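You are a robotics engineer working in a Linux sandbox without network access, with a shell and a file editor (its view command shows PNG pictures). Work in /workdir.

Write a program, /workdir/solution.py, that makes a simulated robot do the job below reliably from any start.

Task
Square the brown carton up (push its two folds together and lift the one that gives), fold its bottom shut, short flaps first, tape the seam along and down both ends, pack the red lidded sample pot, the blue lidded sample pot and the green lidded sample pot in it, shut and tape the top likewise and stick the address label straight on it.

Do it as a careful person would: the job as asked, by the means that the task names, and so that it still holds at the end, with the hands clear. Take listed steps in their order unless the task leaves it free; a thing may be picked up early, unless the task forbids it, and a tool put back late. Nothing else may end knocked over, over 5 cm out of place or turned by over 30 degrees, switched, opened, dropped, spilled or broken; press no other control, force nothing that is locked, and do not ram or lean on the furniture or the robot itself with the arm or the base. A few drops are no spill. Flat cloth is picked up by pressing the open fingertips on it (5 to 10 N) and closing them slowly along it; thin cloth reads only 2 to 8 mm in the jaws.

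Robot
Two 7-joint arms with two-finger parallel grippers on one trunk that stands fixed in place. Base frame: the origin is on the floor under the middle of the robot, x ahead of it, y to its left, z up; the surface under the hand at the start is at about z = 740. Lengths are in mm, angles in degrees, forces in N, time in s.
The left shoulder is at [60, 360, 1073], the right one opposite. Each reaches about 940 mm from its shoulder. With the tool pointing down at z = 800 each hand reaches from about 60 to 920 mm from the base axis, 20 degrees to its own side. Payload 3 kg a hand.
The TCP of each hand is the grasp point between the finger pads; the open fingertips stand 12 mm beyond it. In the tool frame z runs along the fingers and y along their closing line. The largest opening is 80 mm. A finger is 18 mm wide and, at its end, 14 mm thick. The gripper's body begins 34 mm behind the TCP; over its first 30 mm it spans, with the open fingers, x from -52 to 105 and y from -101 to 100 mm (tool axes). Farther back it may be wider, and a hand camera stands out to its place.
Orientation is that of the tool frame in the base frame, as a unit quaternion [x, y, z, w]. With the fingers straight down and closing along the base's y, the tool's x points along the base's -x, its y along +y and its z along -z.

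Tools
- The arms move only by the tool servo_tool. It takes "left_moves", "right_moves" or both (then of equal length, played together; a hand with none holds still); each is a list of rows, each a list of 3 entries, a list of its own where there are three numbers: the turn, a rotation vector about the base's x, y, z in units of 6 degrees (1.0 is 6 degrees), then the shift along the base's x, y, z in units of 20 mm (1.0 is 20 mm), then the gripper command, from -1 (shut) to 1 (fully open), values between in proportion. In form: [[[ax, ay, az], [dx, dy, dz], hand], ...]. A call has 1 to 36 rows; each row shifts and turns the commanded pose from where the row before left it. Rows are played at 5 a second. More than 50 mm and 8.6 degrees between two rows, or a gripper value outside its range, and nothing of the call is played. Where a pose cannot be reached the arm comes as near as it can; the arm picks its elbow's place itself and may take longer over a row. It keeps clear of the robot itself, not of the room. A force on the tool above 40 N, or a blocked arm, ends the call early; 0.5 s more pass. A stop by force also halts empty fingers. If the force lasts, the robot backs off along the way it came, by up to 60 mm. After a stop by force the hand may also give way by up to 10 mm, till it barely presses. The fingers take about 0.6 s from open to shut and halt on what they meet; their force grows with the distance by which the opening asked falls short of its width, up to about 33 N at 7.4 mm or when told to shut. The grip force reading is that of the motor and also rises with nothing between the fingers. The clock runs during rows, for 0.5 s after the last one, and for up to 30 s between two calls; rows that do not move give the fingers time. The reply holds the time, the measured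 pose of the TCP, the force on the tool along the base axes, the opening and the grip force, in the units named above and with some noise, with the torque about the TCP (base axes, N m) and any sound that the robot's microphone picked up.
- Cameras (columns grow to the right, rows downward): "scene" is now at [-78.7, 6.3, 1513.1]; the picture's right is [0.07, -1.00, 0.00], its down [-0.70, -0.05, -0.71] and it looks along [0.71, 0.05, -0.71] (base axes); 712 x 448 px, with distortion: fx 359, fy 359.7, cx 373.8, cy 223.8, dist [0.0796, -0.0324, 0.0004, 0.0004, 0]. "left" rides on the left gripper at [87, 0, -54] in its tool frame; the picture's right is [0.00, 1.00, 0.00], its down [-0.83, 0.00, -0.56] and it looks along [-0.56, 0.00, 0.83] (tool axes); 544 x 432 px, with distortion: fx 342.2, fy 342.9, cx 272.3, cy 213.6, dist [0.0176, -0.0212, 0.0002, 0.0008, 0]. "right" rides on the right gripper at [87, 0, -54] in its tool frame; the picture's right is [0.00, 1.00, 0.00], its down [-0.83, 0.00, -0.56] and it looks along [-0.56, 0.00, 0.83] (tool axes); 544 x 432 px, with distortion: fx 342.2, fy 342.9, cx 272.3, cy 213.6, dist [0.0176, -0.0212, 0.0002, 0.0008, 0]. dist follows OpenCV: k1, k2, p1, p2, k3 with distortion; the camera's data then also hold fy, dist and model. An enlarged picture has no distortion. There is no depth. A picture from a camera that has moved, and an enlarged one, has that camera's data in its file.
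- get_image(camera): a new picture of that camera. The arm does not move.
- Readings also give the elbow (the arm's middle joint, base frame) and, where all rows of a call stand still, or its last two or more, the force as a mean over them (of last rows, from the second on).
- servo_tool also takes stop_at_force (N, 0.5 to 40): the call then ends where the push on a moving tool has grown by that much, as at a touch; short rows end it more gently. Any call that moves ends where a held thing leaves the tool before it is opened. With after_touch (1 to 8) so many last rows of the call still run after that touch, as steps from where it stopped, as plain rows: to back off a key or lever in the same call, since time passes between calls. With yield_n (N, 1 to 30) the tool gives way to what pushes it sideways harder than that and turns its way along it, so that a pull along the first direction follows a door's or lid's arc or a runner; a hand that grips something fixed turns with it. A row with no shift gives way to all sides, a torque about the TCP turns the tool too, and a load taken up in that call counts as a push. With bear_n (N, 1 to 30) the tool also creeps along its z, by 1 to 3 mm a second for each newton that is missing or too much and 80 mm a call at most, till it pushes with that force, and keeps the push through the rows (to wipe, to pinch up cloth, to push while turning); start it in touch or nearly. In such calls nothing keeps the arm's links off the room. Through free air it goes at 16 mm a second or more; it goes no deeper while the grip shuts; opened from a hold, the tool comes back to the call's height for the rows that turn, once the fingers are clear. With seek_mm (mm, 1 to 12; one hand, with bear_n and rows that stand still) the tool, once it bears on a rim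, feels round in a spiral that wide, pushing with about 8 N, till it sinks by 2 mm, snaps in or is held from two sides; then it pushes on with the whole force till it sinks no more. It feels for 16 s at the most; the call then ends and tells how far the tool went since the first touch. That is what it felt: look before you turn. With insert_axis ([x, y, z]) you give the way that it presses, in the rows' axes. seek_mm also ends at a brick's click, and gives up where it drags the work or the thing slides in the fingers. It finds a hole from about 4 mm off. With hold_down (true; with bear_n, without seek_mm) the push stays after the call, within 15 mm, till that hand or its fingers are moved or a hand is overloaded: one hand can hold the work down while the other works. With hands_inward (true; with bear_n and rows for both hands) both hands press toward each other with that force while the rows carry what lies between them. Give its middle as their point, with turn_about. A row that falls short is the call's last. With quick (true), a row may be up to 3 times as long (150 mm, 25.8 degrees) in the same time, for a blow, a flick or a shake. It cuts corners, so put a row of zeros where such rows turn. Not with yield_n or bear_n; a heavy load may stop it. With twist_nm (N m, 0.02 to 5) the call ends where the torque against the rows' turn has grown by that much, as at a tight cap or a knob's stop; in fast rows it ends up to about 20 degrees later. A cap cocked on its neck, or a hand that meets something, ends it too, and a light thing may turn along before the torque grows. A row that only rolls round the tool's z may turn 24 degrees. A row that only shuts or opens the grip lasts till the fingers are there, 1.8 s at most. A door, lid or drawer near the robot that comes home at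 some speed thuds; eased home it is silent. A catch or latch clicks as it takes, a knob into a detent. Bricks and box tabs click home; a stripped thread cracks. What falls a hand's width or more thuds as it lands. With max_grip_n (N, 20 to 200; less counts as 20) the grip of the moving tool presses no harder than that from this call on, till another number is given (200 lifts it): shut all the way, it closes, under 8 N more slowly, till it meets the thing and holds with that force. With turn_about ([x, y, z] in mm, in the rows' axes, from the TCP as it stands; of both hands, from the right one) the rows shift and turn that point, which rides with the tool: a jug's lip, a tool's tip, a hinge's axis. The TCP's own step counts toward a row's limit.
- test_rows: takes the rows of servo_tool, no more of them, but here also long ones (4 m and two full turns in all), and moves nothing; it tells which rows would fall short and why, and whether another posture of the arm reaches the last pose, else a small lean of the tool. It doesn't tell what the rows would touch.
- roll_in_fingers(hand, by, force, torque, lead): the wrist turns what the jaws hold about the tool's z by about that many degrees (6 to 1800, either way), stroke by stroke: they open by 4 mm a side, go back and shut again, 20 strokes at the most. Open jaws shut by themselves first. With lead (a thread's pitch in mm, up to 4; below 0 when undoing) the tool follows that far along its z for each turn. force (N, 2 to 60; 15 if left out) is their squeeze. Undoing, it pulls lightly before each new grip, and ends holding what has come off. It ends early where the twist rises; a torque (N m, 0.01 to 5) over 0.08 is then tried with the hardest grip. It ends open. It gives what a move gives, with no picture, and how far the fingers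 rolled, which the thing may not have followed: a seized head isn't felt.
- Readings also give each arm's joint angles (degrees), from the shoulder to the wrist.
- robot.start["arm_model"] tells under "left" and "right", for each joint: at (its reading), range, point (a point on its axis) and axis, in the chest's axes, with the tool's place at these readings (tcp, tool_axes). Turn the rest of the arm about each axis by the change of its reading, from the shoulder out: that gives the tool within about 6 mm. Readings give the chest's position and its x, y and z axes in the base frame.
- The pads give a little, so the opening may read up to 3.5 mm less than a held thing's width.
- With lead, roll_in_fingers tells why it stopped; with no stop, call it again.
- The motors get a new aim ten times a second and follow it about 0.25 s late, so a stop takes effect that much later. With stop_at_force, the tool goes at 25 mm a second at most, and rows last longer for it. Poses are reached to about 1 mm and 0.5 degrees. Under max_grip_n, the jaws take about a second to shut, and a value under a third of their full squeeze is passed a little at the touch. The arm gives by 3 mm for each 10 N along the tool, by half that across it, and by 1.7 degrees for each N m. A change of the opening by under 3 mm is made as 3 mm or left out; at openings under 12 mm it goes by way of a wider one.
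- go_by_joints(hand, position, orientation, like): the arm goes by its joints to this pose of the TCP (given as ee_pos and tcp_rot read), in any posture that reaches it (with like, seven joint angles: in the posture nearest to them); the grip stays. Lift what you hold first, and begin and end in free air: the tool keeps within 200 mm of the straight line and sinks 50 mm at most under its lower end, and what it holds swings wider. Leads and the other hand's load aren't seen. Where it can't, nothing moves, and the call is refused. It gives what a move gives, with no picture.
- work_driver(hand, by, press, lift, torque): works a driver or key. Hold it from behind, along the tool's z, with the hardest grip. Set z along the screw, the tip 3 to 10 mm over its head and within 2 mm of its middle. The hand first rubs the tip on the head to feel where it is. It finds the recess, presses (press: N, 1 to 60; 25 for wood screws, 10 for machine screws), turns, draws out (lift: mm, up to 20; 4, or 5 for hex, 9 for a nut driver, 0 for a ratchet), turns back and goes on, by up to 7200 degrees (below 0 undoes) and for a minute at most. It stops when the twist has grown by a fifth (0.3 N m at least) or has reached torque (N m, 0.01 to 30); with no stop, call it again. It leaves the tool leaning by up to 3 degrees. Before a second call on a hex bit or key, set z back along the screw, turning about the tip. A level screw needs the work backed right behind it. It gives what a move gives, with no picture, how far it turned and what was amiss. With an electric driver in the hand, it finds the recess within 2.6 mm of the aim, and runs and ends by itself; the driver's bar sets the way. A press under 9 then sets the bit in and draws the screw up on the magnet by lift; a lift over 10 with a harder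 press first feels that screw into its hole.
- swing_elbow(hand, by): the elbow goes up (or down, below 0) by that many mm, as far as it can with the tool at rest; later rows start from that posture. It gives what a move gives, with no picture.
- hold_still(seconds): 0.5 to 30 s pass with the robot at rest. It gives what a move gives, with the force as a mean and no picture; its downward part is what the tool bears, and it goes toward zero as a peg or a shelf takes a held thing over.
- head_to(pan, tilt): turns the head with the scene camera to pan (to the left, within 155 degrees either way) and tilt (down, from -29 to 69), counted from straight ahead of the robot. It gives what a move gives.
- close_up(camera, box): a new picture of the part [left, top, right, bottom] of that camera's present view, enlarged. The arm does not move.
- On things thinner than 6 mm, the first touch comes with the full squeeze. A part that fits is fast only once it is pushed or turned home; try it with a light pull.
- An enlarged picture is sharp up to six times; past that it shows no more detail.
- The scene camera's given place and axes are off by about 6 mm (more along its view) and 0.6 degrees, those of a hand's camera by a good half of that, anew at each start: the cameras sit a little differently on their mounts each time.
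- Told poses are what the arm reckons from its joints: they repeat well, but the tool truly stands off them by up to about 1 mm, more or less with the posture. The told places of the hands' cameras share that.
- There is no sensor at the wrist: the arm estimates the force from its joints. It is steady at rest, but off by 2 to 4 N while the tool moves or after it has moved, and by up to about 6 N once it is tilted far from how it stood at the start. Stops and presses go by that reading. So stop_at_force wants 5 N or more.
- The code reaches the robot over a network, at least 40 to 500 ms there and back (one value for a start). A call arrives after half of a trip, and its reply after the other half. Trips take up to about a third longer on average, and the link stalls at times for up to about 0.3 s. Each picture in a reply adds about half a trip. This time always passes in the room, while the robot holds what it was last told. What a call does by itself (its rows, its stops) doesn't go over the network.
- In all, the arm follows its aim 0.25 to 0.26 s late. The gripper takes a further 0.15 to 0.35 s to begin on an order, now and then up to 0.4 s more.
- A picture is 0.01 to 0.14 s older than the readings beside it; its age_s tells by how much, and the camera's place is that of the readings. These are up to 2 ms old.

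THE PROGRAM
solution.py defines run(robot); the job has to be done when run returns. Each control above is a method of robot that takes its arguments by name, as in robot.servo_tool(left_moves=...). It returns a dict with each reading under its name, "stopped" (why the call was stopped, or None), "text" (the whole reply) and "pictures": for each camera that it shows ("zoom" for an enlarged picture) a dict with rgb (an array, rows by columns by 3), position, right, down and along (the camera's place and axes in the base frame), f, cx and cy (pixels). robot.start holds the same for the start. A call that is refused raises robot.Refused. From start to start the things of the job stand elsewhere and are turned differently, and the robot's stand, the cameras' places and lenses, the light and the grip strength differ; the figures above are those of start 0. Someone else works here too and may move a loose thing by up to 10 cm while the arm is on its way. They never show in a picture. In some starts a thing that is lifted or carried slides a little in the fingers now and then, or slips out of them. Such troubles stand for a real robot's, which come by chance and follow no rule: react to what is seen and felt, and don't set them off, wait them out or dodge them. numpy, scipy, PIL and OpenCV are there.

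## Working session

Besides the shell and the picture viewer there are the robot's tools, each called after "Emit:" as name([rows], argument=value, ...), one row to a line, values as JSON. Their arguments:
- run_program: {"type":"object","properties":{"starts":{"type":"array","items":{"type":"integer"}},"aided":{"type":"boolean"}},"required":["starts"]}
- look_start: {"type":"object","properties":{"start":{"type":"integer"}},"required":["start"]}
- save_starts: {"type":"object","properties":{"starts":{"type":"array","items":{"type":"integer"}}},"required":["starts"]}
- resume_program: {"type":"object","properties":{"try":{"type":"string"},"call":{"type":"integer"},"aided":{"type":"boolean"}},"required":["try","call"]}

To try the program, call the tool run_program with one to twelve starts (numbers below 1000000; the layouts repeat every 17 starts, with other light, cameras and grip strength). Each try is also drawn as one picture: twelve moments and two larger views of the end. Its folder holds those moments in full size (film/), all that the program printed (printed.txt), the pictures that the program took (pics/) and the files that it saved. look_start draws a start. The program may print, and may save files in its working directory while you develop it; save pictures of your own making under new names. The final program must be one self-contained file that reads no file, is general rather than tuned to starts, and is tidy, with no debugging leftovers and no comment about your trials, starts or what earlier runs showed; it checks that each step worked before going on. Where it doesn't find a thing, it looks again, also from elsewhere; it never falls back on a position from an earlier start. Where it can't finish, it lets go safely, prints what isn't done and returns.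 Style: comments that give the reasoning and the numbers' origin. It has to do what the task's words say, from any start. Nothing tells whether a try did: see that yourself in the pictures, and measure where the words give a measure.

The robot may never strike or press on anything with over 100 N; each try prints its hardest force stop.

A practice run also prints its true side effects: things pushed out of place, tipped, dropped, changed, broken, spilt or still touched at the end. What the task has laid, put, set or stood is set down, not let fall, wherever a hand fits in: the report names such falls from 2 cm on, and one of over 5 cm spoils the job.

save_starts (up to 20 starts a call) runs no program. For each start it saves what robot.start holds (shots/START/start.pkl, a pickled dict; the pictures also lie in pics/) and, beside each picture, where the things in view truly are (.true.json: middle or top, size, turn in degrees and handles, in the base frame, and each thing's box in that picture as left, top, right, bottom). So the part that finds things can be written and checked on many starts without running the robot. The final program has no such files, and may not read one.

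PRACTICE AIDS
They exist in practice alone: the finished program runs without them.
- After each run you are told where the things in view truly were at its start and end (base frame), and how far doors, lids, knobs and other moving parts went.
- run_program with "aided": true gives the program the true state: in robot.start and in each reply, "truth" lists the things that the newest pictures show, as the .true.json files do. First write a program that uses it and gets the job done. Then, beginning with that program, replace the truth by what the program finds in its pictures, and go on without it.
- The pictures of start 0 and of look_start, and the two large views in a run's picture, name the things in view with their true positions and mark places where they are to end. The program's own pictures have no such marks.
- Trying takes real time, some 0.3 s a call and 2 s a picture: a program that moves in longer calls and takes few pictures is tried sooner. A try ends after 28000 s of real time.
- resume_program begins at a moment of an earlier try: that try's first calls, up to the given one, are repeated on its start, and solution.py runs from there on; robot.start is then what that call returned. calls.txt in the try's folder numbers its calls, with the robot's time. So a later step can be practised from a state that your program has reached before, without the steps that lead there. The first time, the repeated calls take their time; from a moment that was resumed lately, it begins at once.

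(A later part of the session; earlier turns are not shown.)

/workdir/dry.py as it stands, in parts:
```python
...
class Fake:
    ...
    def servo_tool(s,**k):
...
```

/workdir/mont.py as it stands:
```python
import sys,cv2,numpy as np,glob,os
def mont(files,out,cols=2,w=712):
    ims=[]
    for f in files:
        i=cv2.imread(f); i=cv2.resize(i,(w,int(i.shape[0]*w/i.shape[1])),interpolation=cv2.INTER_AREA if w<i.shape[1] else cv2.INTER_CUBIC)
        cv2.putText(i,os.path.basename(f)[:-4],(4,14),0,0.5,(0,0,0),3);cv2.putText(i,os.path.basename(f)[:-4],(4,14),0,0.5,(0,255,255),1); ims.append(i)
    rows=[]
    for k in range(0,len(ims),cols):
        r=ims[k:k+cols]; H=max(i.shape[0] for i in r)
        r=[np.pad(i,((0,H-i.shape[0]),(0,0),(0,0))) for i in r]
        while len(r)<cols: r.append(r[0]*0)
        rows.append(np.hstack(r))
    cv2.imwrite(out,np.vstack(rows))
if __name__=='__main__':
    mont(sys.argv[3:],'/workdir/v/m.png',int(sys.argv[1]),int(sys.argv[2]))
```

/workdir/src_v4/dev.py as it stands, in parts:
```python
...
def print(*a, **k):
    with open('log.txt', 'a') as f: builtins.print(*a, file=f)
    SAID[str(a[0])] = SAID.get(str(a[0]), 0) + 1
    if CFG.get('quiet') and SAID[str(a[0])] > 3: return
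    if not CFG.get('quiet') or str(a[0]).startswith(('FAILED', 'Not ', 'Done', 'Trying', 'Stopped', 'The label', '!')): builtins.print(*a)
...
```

```bash
cd /workdir && python3 -c "
from mont import mont
p='runs/123_start62/pics/'
mont([p+x for x in ['145_right.png','147_right.png','155_zoom.png','182_right.png','184_right.png','191_zoom.png']],'v/m.png',3,520)
"; sed -n 1,260p src/a_base.py
```

```text
"""Squares a flat carton, tapes its bottom, packs three pots, tapes its top and labels it.

Lengths are in mm, angles in degrees, forces in N.
"""
from collections import namedtuple
from contextlib import suppress
from dataclasses import dataclass, replace
from itertools import product

import cv2
import numpy as np
from scipy.spatial.transform import Rotation

X, Y, Z = np.eye(3)
SIDE = {'left': 1, 'right': -1}      # sign of y on each hand's own side

TABLE = 740.0
BOARD_TOP = TABLE + 8

# The carton, as measured: inside length and width, card thickness, flap height, and the distance
# of the flaps' creases from the middle of the walls (the short flaps fold in under the long ones).
LENGTH, WIDTH, CARD, FLAP = 200.0, 140.0, 3.5, 70.0
LONG_CREASE, SHORT_CREASE = 55.5, 51.75
HALF_L, HALF_W = (LENGTH + CARD) / 2, (WIDTH + CARD) / 2      # from the axis to the creases
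CREASE_Z = {'flaps': TABLE + 71 + 2 * LONG_CREASE, 'bottom': TABLE + CARD / 2 + 2 * LONG_CREASE}
FLAT_LEFT, FLAT_RIGHT = -101.0, 241.0     # the flat carton's folds, from the middle of its lower wall

POT_RADIUS, POT_HEIGHT = 24.0, 43.0
HANDLE_HEIGHT = 29.0                      # of the middle of the tape gun's handle where it lies
FEEDER_TOP = BOARD_TOP + 75
LABEL_LENGTH, LABEL_WIDTH, TAPE_WIDTH = 100.0, 76.0, 48.0

# The gripper: the fingertips stand TIP beyond the TCP and are 2 * FINGER wide and THICK thick.
TIP, FINGER, THICK = 12.5, 9.0, 14.0
CAMERA_AT = np.array([87.0, 0, -54])
STIFFNESS = 2.1         # N a millimetre, of a hand and the carton that it presses on


class Failed(Exception):
    """A step did not go as planned."""


class OutOfReach(Failed):
    """A joint came to its end on the way."""


def require(condition, trouble):
    if not condition:
        raise Failed(trouble)


# ---------------------------------------------------------------------------------------- geometry

def vec(*values):
    return np.array(values, float)


def unit(v):
    return np.asarray(v, float) / np.linalg.norm(v)


def cosd(angle):
    return np.cos(np.radians(angle))


def sind(angle):
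    return np.sin(np.radians(angle))


def rot(axis, angle):
    return Rotation.from_rotvec(np.radians(angle) * axis).as_matrix()


def turn_of(R):
    """Rotation vector in degrees."""
    return np.degrees(Rotation.from_matrix(R).as_rotvec())


def nearest(angle, wanted, period):
    """The angle, changed by whole periods to lie as near as it can to the wanted one."""
    return wanted + (angle - wanted + period / 2) % period - period / 2


def steps(first, last, step):
    return np.linspace(first, last, max(2, int(np.ceil(abs(last - first) / step)) + 1))


def down(camera):
    """Fingers straight down, with the hand camera (the tool's x) on the given level side."""
    return np.column_stack([camera, np.cross(-Z, camera), -Z])


def leaning(side, angle, camera):
    """As down(), with the wrist leaning to the left (side 1) or right (side -1)."""
    return rot(X, -side * angle) @ down(camera)


DOWN = down(-X)

# A waypoint of the TCP; what is left out stays as it was.
Pose = namedtuple('Pose', 'p R gap', defaults=(None, None, None))


class Frame:
    """Axes that stand on the table, turned by yaw about the vertical."""

    def __init__(self, origin, yaw):
        self.origin, self.R = np.asarray(origin, float), rot(Z, yaw)

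    def point(self, x, y, z):
        return self.origin + self.R @ vec(x, y, z)

    def local(self, point):
        return self.R.T @ (point - self.origin)

    def tips(self, at, R, gap, x=0.0, y=0.0):
        """The pose that brings the point (x, y) of the fingertips' plane to a place in this frame."""
        R = self.R @ R
        return Pose(self.point(*at) - R @ vec(x, y, TIP), R, gap)


def shifted(pose, by):
    return pose._replace(p=pose.p + by)


# -------------------------------------------------------------------------------------------- arms

class Arms:
    """Moves the hands through waypoints and keeps track of what they were last told."""

    def __init__(self, robot):
        self.robot = robot
        self.read = robot.start
        self.sounds = []
        self.aim = {hand: Pose(self.place(hand), self.attitude(hand), 80.0) for hand in SIDE}

    def place(self, hand):
        return np.array(self.read[hand + '_ee_pos'], float)

    def attitude(self, hand):
        return Rotation.from_quat(self.read[hand + '_tcp_rot']).as_matrix()

    def force(self, hand):
        return np.array(self.read[hand + '_force'], float)

    def torque(self, hand):
        return np.array(self.read[hand + '_wrist_torque'], float)

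    def gap(self, hand):
        return self.read[hand + '_finger_gap']

    def call(self, tool, **arguments):
        self.read = getattr(self.robot, tool)(**arguments)
        for line in self.read['text'].split('\n'):
            if line.startswith('heard:'):
                self.sounds += [sound.strip() for sound in line[6:].split(',')]
        return self.read

    def adopt(self, hand):
        """Takes the measured pose for the commanded one, as the robot does after a stop."""
        self.aim[hand] = Pose(self.place(hand), self.attitude(hand), self.aim[hand].gap)

    def reached(self, hand, pose, first, last):
        """How far the hand has come on a path: the value for which pose(value) is nearest to it."""
        return min(steps(first, last, 1), key=lambda value: np.linalg.norm(pose(value).p - self.place(hand)))

    def go_by_joints(self, hand, pose, like):
        """Takes the hand through free air to a pose, in the posture nearest to the given joint angles."""
        reply = self.call('go_by_joints', hand=hand, position=pose.p.tolist(), like=list(like),
                          orientation=Rotation.from_matrix(pose.R).as_quat().tolist())
        self.aim[hand] = pose._replace(gap=self.aim[hand].gap)
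        if np.linalg.norm(self.place(hand) - pose.p) > 2.5:
            self.adopt(hand)
        require(not reply['stopped'], reply['stopped'])

    def unwind(self, hand, limit):
        """Near the shoulder, the arm's first and third joints wind up against each other till one of
        them is at its end. Past the limit they are turned back, which needs free air round the hand."""
        joints = self.read[hand + '_joint angles']
        if max(abs(joints[0]), abs(joints[2])) > limit:
            self.go_by_joints(hand, self.aim[hand], [0, 0, 0, joints[3], 0, 60, joints[6]])

    def move(self, step=40, turn=8, may_stop=False, **arguments):
        """Plays left= and/or right= (a Pose or a list of them) in rows of at most step mm and turn
        degrees. Returns whether the robot stopped early, which is an error unless may_stop is set."""
        paths = {hand: arguments.pop(hand) for hand in SIDE if hand in arguments}
        paths = {hand: [path] if isinstance(path, Pose) else path for hand, path in paths.items()}
        aim, rows = dict(self.aim), {hand: [] for hand in paths}
        for index in range(max(map(len, paths.values()))):
            goals = {}
            for hand, path in paths.items():
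                given = path[index] if index < len(path) else Pose()
                goals[hand] = Pose(*(old if new is None else new for old, new in zip(aim[hand], given)))
            count = max(self._rows_needed(aim[hand], goals[hand], step, turn) for hand in paths)
            for hand in paths:
                rows[hand] += self._rows(aim[hand], goals[hand], count)
            aim.update(goals)
        for first in range(0, max(map(len, rows.values())), 36):
            batch = {hand + '_moves': rows[hand][first:first + 36] for hand in paths}
            reply = self.call('servo_tool', **batch, **arguments)
            short = 'short by' in reply['text']
            if reply['stopped'] or short:
                self.aim = aim
                for hand in SIDE if reply['stopped'] else paths:      # a stop also slackens the other hand
                    self.adopt(hand)
                if not reply['stopped']:
                    raise OutOfReach('a pose was out of reach')
                require(may_stop, reply['stopped'])
                return True
        self.aim = aim
        return False

    def both(self, pose, values, **arguments):
        """Moves both hands through pose(side, value) for each of the values."""
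        paths = {hand: [pose(side, *np.atleast_1d(value)) for value in values] for hand, side in SIDE.items()}
        return self.move(**paths, **arguments)

    def nudge(self, hand, by, **arguments):
        return self.move(**{hand: shifted(self.aim[hand], by)}, **arguments)

    @staticmethod
    def _rows_needed(start, goal, step, turn):
        angle = np.linalg.norm(turn_of(goal.R @ DOWN.T) - turn_of(start.R @ DOWN.T))
        return max(1, int(np.ceil(max(np.linalg.norm(goal.p - start.p) / step, angle / turn) - 1e-6)))

    @staticmethod
    def _rows(start, goal, count):
        # Attitudes are blended as turns away from DOWN, so the wrist always rolls through the middle
        # of its range and never the other way round into its stop.
        turns = np.linspace(turn_of(start.R @ DOWN.T), turn_of(goal.R @ DOWN.T), count + 1)
        attitudes = Rotation.from_rotvec(np.radians(turns))
        turns = np.degrees((attitudes[1:] * attitudes[:-1].inv()).as_rotvec())
        shift = (goal.p - start.p) / count
        return [[(turn / 6).tolist(), (shift / 20).tolist(), goal.gap / 40 - 1] for turn in turns]
```

View /workdir/v/m.png

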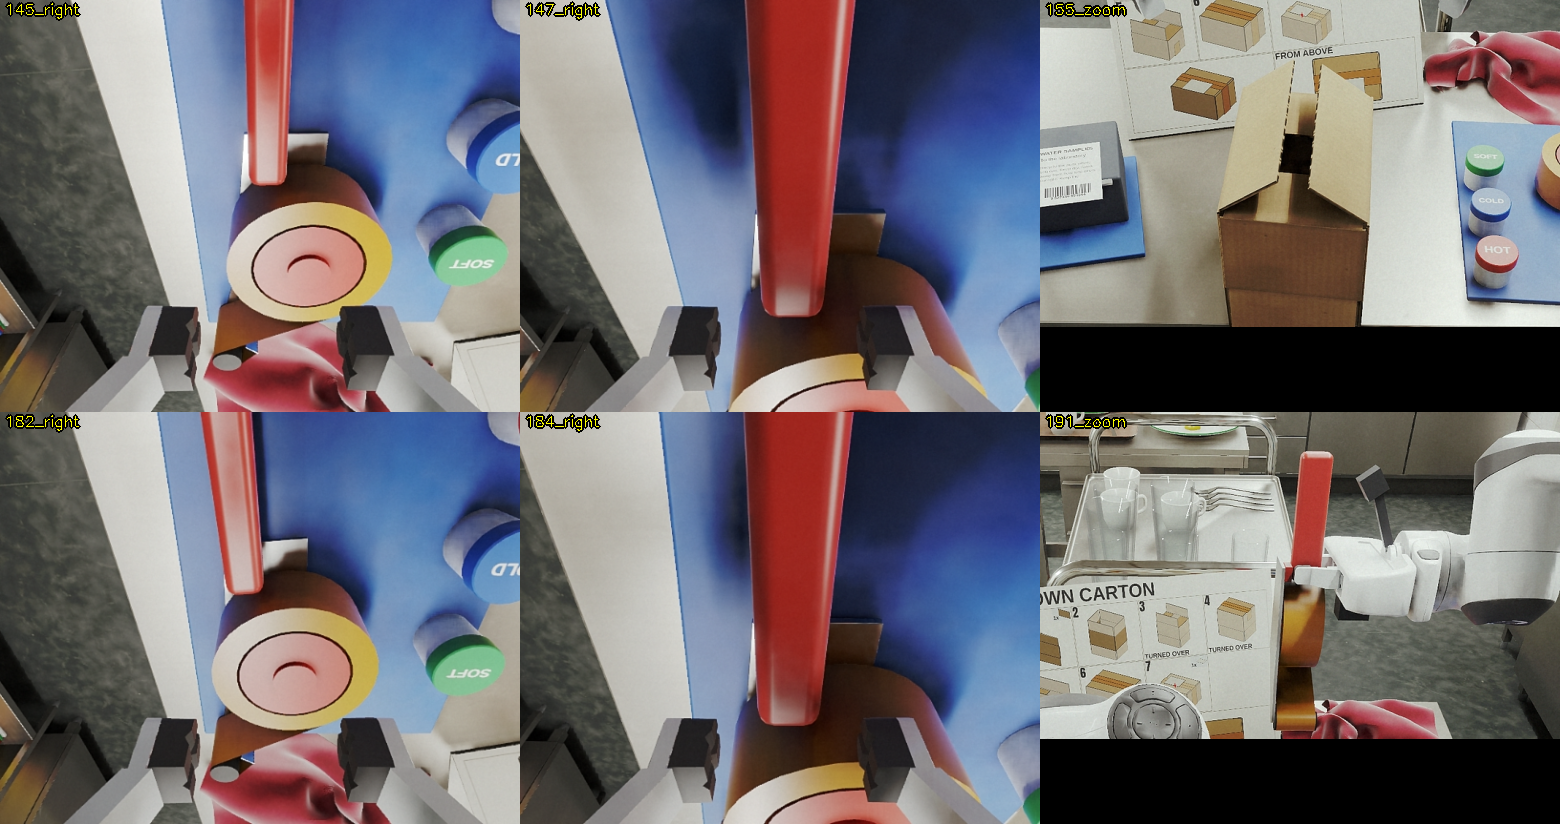

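```bash
cd /workdir && cat > solution.py <<'EOF'
def run(robot):
    print(robot.start['text'])
    r = robot.get_image(camera='right')
    r = robot.close_up(camera='scene', box=[400, 120, 640, 300])
    r = robot.servo_tool(right_moves=[[[0,0,0],[0,0,0],-1]])
    print(r['text'])
    r = robot.get_image(camera='right')
    r = robot.close_up(camera='scene', box=[400, 120, 640, 300])
EOF
```

```text
(no output)
```

Emit:
resume_program(try="123_start62", call=120, aided=true)

```text
start 62: the program ran to its end; ended at 277 s after 5 calls; force stops 0; side effects: wc gun is still touched; wc carton back bottom is still touched; wc carton front bottom is still touched; picture: runs/124_start62/film.png
truly, at the start (base frame, mm): brown carton middle [705.0, 62.0, 742.0], turned -96.0 degrees; red lidded sample pot middle [589.0, -216.0, 770.0], turned -93.0 degrees; brown carton inside top [656.0, 66.0, 813.0], turned -96.0 degrees; blue lidded sample pot middle [669.0, -221.0, 770.0], turned -93.0 degrees; green lidded sample pot middle [749.0, -225.0, 770.0], turned -93.0 degrees; address label middle [675.0, 279.0, 823.0], turned -78.0 degrees; brown carton left bottom flap middle [621.0, 100.0, 748.0], turned to 0.0 degrees (shut 90.0, open 0.0); label feeder middle [707.0, 286.0, 785.0], turned -78.0 degrees; brown carton right bottom flap middle [602.0, -99.0, 744.0], turned to -0.0 degrees (shut 90.0, open 0.0); brown carton front bottom flap middle [614.0, 70.0, 742.0], turned to 0.0 degrees (shut 90.0, open 0.0); brown carton back bottom flap middle [601.0, -69.0, 751.0], turned to 0.0 degrees (shut 90.0, open 0.0); brown carton left wall middle [708.0, 92.0, 748.0], turned to 2.0 degrees (shut 90.0, open 0.0); red tape gun middle [700.0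, -347.0, 777.0], turned -3.0 degrees; sample board middle [709.0, -308.0, 744.0], turned -93.0 degrees; label board middle [691.0, 282.0, 744.0], turned -78.0 degrees; brown carton right wall middle [689.0, -108.0, 744.0], turned to 2.0 degrees (shut 90.0, open 0.0)
truly, at the end (base frame, mm): brown carton middle [598.0, -68.0, 866.0], turned -3.0 degrees; red lidded sample pot middle [589.0, -216.0, 770.0], turned -93.0 degrees; blue lidded sample pot middle [669.0, -221.0, 770.0], turned -93.0 degrees; green lidded sample pot middle [748.0, -226.0, 770.0], turned -93.0 degrees; address label middle [675.0, 279.0, 823.0], turned -78.0 degrees; brown carton left bottom flap middle [539.0, 5.0, 917.0], turned to 91.2 degrees (shut 90.0, open 0.0); red tape gun middle [700.0, -348.0, 777.0], turned -3.0 degrees; brown carton front bottom flap middle [600.0, -33.0, 922.0], turned to 90.4 degrees (shut 90.0, open 0.0); sample board middle [709.0, -309.0, 744.0], turned -93.0 degrees; brown carton left wall middle [503.0, 8.0, 866.0], turned to 87.2 degrees (shut 90.0, open 0.0); brown carton back bottom flap middle [610.0, 39.0, 922.0], turned to 90.4 degrees (shut 90.0, open 0.0); brown carton back wall middle [612.0, 75.0, 866.0], turned to 92.8 degrees (shut 90.0, open 0.0); brown carton left top flap middle [503.0, 8.0, 779.0], turned to 0.0 degrees (shut 90.0, open 0.0); brown carton front top flap middle [598.0, -68.0, 775.0], turned to -0.2 degrees (shut 90.0, open 0.0); brown carton back top flap middle [612.0, 74.0, 775.0], turned to 1.4 degrees (shut 90.0, open 0.0); wine red napkin middle [993.0, -306.0, 757.0], its own corners [[950.0, -199.0, 741.0], [1083.0, -253.0, 749.0], [1035.0, -420.0, 741.0], [881.0, -365.0, 741.0]], 38% lying open
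truly, parts that move: brown carton left bottom flap turns from 90 (shut) to 0 (open) degrees: 0 at the start, 0 to 172 on the way, 91.2 at the end; brown carton right bottom flap turns from 90 (shut) to 0 (open) degrees: -0 at the start, -0 to 172 on the way, 91 at the end; brown carton front bottom flap turns from 90 (shut) to 0 (open) degrees: 0 at the start, 0 to 90.4 on the way, 90.4 at the end; brown carton back bottom flap turns from 90 (shut) to 0 (open) degrees: 0 at the start, 0 to 90.4 on the way, 90.4 at the end; brown carton left wall turns from 90 (shut) to 0 (open) degrees: 2 at the start, 2 to 135 on the way, 87.2 at the end; brown carton right wall turns from 90 (shut) to 0 (open) degrees: 2 at the start, 2 to 135 on the way, 87.2 at the end; brown carton back wall turns from 90 (shut) to 0 (open) degrees: 178 at the start, 45 to 178 on the way, 92.8 at the end; brown carton right top flap turns from 90 (shut) to 0 (open) degrees: -0 at the start, -0 to -0 on the way, 0 at the end
time: 273.7
left_ee_pos: [537.3, 3.2, 938.5]
left_tcp_rot: [0.034, 0.965, -0.01, 0.26]
left_force: [2.9, -1.0, 10.9]
left_wrist_torque: [-0.17, 0.03, -0.31]
left_finger_gap: 50.1
left_gripper_force: 0.1
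left_joint angles: [9.5, 14.6, 26.7, 128.2, -63.0, 23.7, 85.7]
left_elbow: [203.0, 297.9, 1359.9]
right_ee_pos: [666.2, -363.2, 774.0]
right_tcp_rot: [0.028, 1.0, 0.0, 0.0]
right_force: [0.5, -1.9, 0.1]
right_wrist_torque: [0.35, 0.12, -0.26]
right_finger_gap: 43.5
right_gripper_force: 0.1
right_joint angles: [-18.9, 39.3, 18.0, 112.3, -21.9, 31.6, 17.3]
right_elbow: [315.2, -420.0, 1268.0]
right joints allow a turn about the tool's z of: [150.0, -250.0]
chest position: [-0.4, 0.3, 1072.8]
chest axes: [[1.0, 0.0, 0.0003], [0.0, 1.0, 0.0], [-0.0003, 0.0, 1.0]]
head pan, tilt: [0.1, 44.9]
time: 276.0
left_ee_pos: [537.3, 3.2, 938.5]
left_tcp_rot: [0.034, 0.965, -0.01, 0.26]
left_force: [3.9, -1.7, 9.8]
left_mean force: [3.46, -1.37, 10.05]
left_wrist_torque: [-0.2, -0.01, -0.27]
left_finger_gap: 50.1
left_gripper_force: 0.0
left_joint angles: [9.5, 14.6, 26.7, 128.2, -63.0, 23.7, 85.7]
left_elbow: [203.0, 297.9, 1359.9]
right_ee_pos: [665.7, -363.3, 774.1]
right_tcp_rot: [0.027, 1.0, 0.0, -0.001]
right_force: [-3.1, -0.5, 10.7]
right_mean force: [0.02, -1.56, 1.46]
right_wrist_torque: [0.46, 0.7, -0.16]
right_finger_gap: 22.1
right_gripper_force: 39.2
right_joint angles: [-18.9, 39.3, 18.0, 112.4, -21.9, 31.8, 17.2]
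right_elbow: [315.2, -420.0, 1268.0]
right joints allow a turn about the tool's z of: [150.0, -250.0]
chest position: [-0.4, 0.3, 1072.8]
chest axes: [[1.0, 0.0, 0.0003], [0.0, 1.0, 0.0], [-0.0003, 0.0, 1.0]]
head pan, tilt: [0.1, 44.9]
```

```bash
cd /workdir && cp solution_v4.py solution.py && ls -t runs | head -3
```

```text
124_start62
123_start62
123_start69
```

```bash
cd /workdir && for d in runs/1[012][0-9]_start*; do if [ -f $d/printed.txt ]; then grep -H -i "again\|Stopped" $d/printed.txt | cut -c1-170; fi; done | tail -60; ls runs | wc -l; cat notes* NOTES* 2>/dev/null | head -50
```

```text
runs/100_start18/printed.txt:! STOP 141 ('inspect_gun', 1427) stopped in row 12 (right hand): the held thing left the tool; the comm [605.4, 55.9, 938.8] [-2.3, -2.5, 3.7
runs/100_start18/printed.txt:Trying again: stopped in row 12 (right hand): the held thing left the tool; the commanded pose is now the measured one.
runs/100_start18/printed.txt:Trying again: the tape gun is not to be seen.
runs/100_start25/printed.txt:! STOP 287 ('pick', 924) stopped in row 11 (right hand): the held thing left the tool; the comm [534.5, -6.3, 872.0] [0.1, 4.1, 9.6] [-0.38, 
runs/100_start25/printed.txt:Trying again: the tape gun is not in the hand.
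runs/100_start25/printed.txt:Trying again: the carton did not slide.
runs/100_start26/printed.txt:! STOP 222 ('pick', 924) stopped in row 5 (right hand): the held thing left the tool; the comma [560.0, 379.2, 1080.0] [0.0, -0.9, -0.3] [0.2
runs/100_start26/printed.txt:Trying again: the green pot is not in the hand.
runs/101_start18/printed.txt:! STOP 45 ('overfold', 1124) stopped in row 14 (right hand): the force on the tool passed its limit [550.3, 93.8, 769.1] [-0.5, 2.3, -1.1] [0
runs/101_start18/printed.txt:! STOP 46 ('let_back', 1113) stopped in row 3 (right hand): the force on the tool passed its limit  [551.5, 92.9, 770.6] [-1.8, 1.8, -2.0] [0
runs/101_start18/printed.txt:FAILED 1 (Failed('stopped in row 3 (right hand): the force on the tool passed its limit at 46 N (the readings are from after the stop); the c
runs/101_start27/printed.txt:! STOP 45 ('overfold', 1124) stopped in row 18 (left hand): the force on the tool passed its limit  [548.7, 88.3, 772.8] [-2.4, 0.7, 1.2] [0.
runs/101_start27/printed.txt:Trying again: stopped in row 18 (left hand): the force on the tool passed its limit at 40 N (the readings are from after the stop); the comma
runs/101_start29/printed.txt:Trying again: the tape does not run along the seam from wall to wall in one piece.
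runs/101_start30/printed.txt:Trying again: the tape does not run along the seam from wall to wall in one piece.
runs/110_start29/printed.txt:Trying again: the tape does not take on the far wall.
runs/110_start29/printed.txt:Trying again: the tape does not take on the far wall.
runs/110_start30/printed.txt:Trying again: the tape does not run along the seam from wall to wall in one piece.
runs/110_start30/printed.txt:Trying again: the tape does not run along the seam from wall to wall in one piece.
runs/110_start32/printed.txt:Trying again: the tape does not run along the seam from wall to wall in one piece.
runs/110_start32/printed.txt:Trying again: the tape does not run along the seam from wall to wall in one piece.
runs/117_start36/printed.txt:Trying again: the tape does not take on the far wall.
runs/117_start36/printed.txt:Trying again: the tape does not take on the far wall.
runs/118_start30/printed.txt:! STOP 126 ('lay_strip', 1468) stopped in row 1 (right hand): the held thing left the tool; the comma [541.5, -19.0, 941.4] [-0.2, -0.3, 9.8]
runs/118_start30/printed.txt:Trying again: stopped in row 1 (right hand): the held thing left the tool; the commanded pose is now the measured one.
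runs/118_start30/printed.txt:Trying again: the tape gun is not to be seen.
runs/118_start38/printed.txt:Trying again: a pose was out of reach.
runs/118_start38/printed.txt:Trying again: the tape gun sits badly in the hand.
runs/118_start38/printed.txt:Trying again: the tape does not take on the far wall.
runs/119_start38/printed.txt:Trying again: a pose was out of reach.
runs/120_start45/printed.txt:Trying again: the blue pot is not in the hand.
runs/121_start50/printed.txt:Trying again: the blue pot is not in the hand.
runs/121_start50/printed.txt:Trying again: the tape does not hold the flaps.
runs/122_start61/printed.txt:Trying again: the tape gun is not in the hand.
runs/122_start61/printed.txt:Trying again: it found no way there; nothing moved.
runs/122_start62/printed.txt:Trying again: the tape does not take on the far wall.
runs/122_start62/printed.txt:Trying again: the tape does not take on the far wall.
runs/122_start62/printed.txt:Stopped, as the tape does not take on the far wall. Not done: shut and tape the top; lay the label on; press the label down; push the carton 
runs/123_start62/printed.txt:Trying again: stopped in row 1 (right hand): the force on the tool passed its limit at 40 N (the readings are from after the stop); the comma
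runs/123_start73/printed.txt:Trying again: the red pot is not in the hand.
212
```

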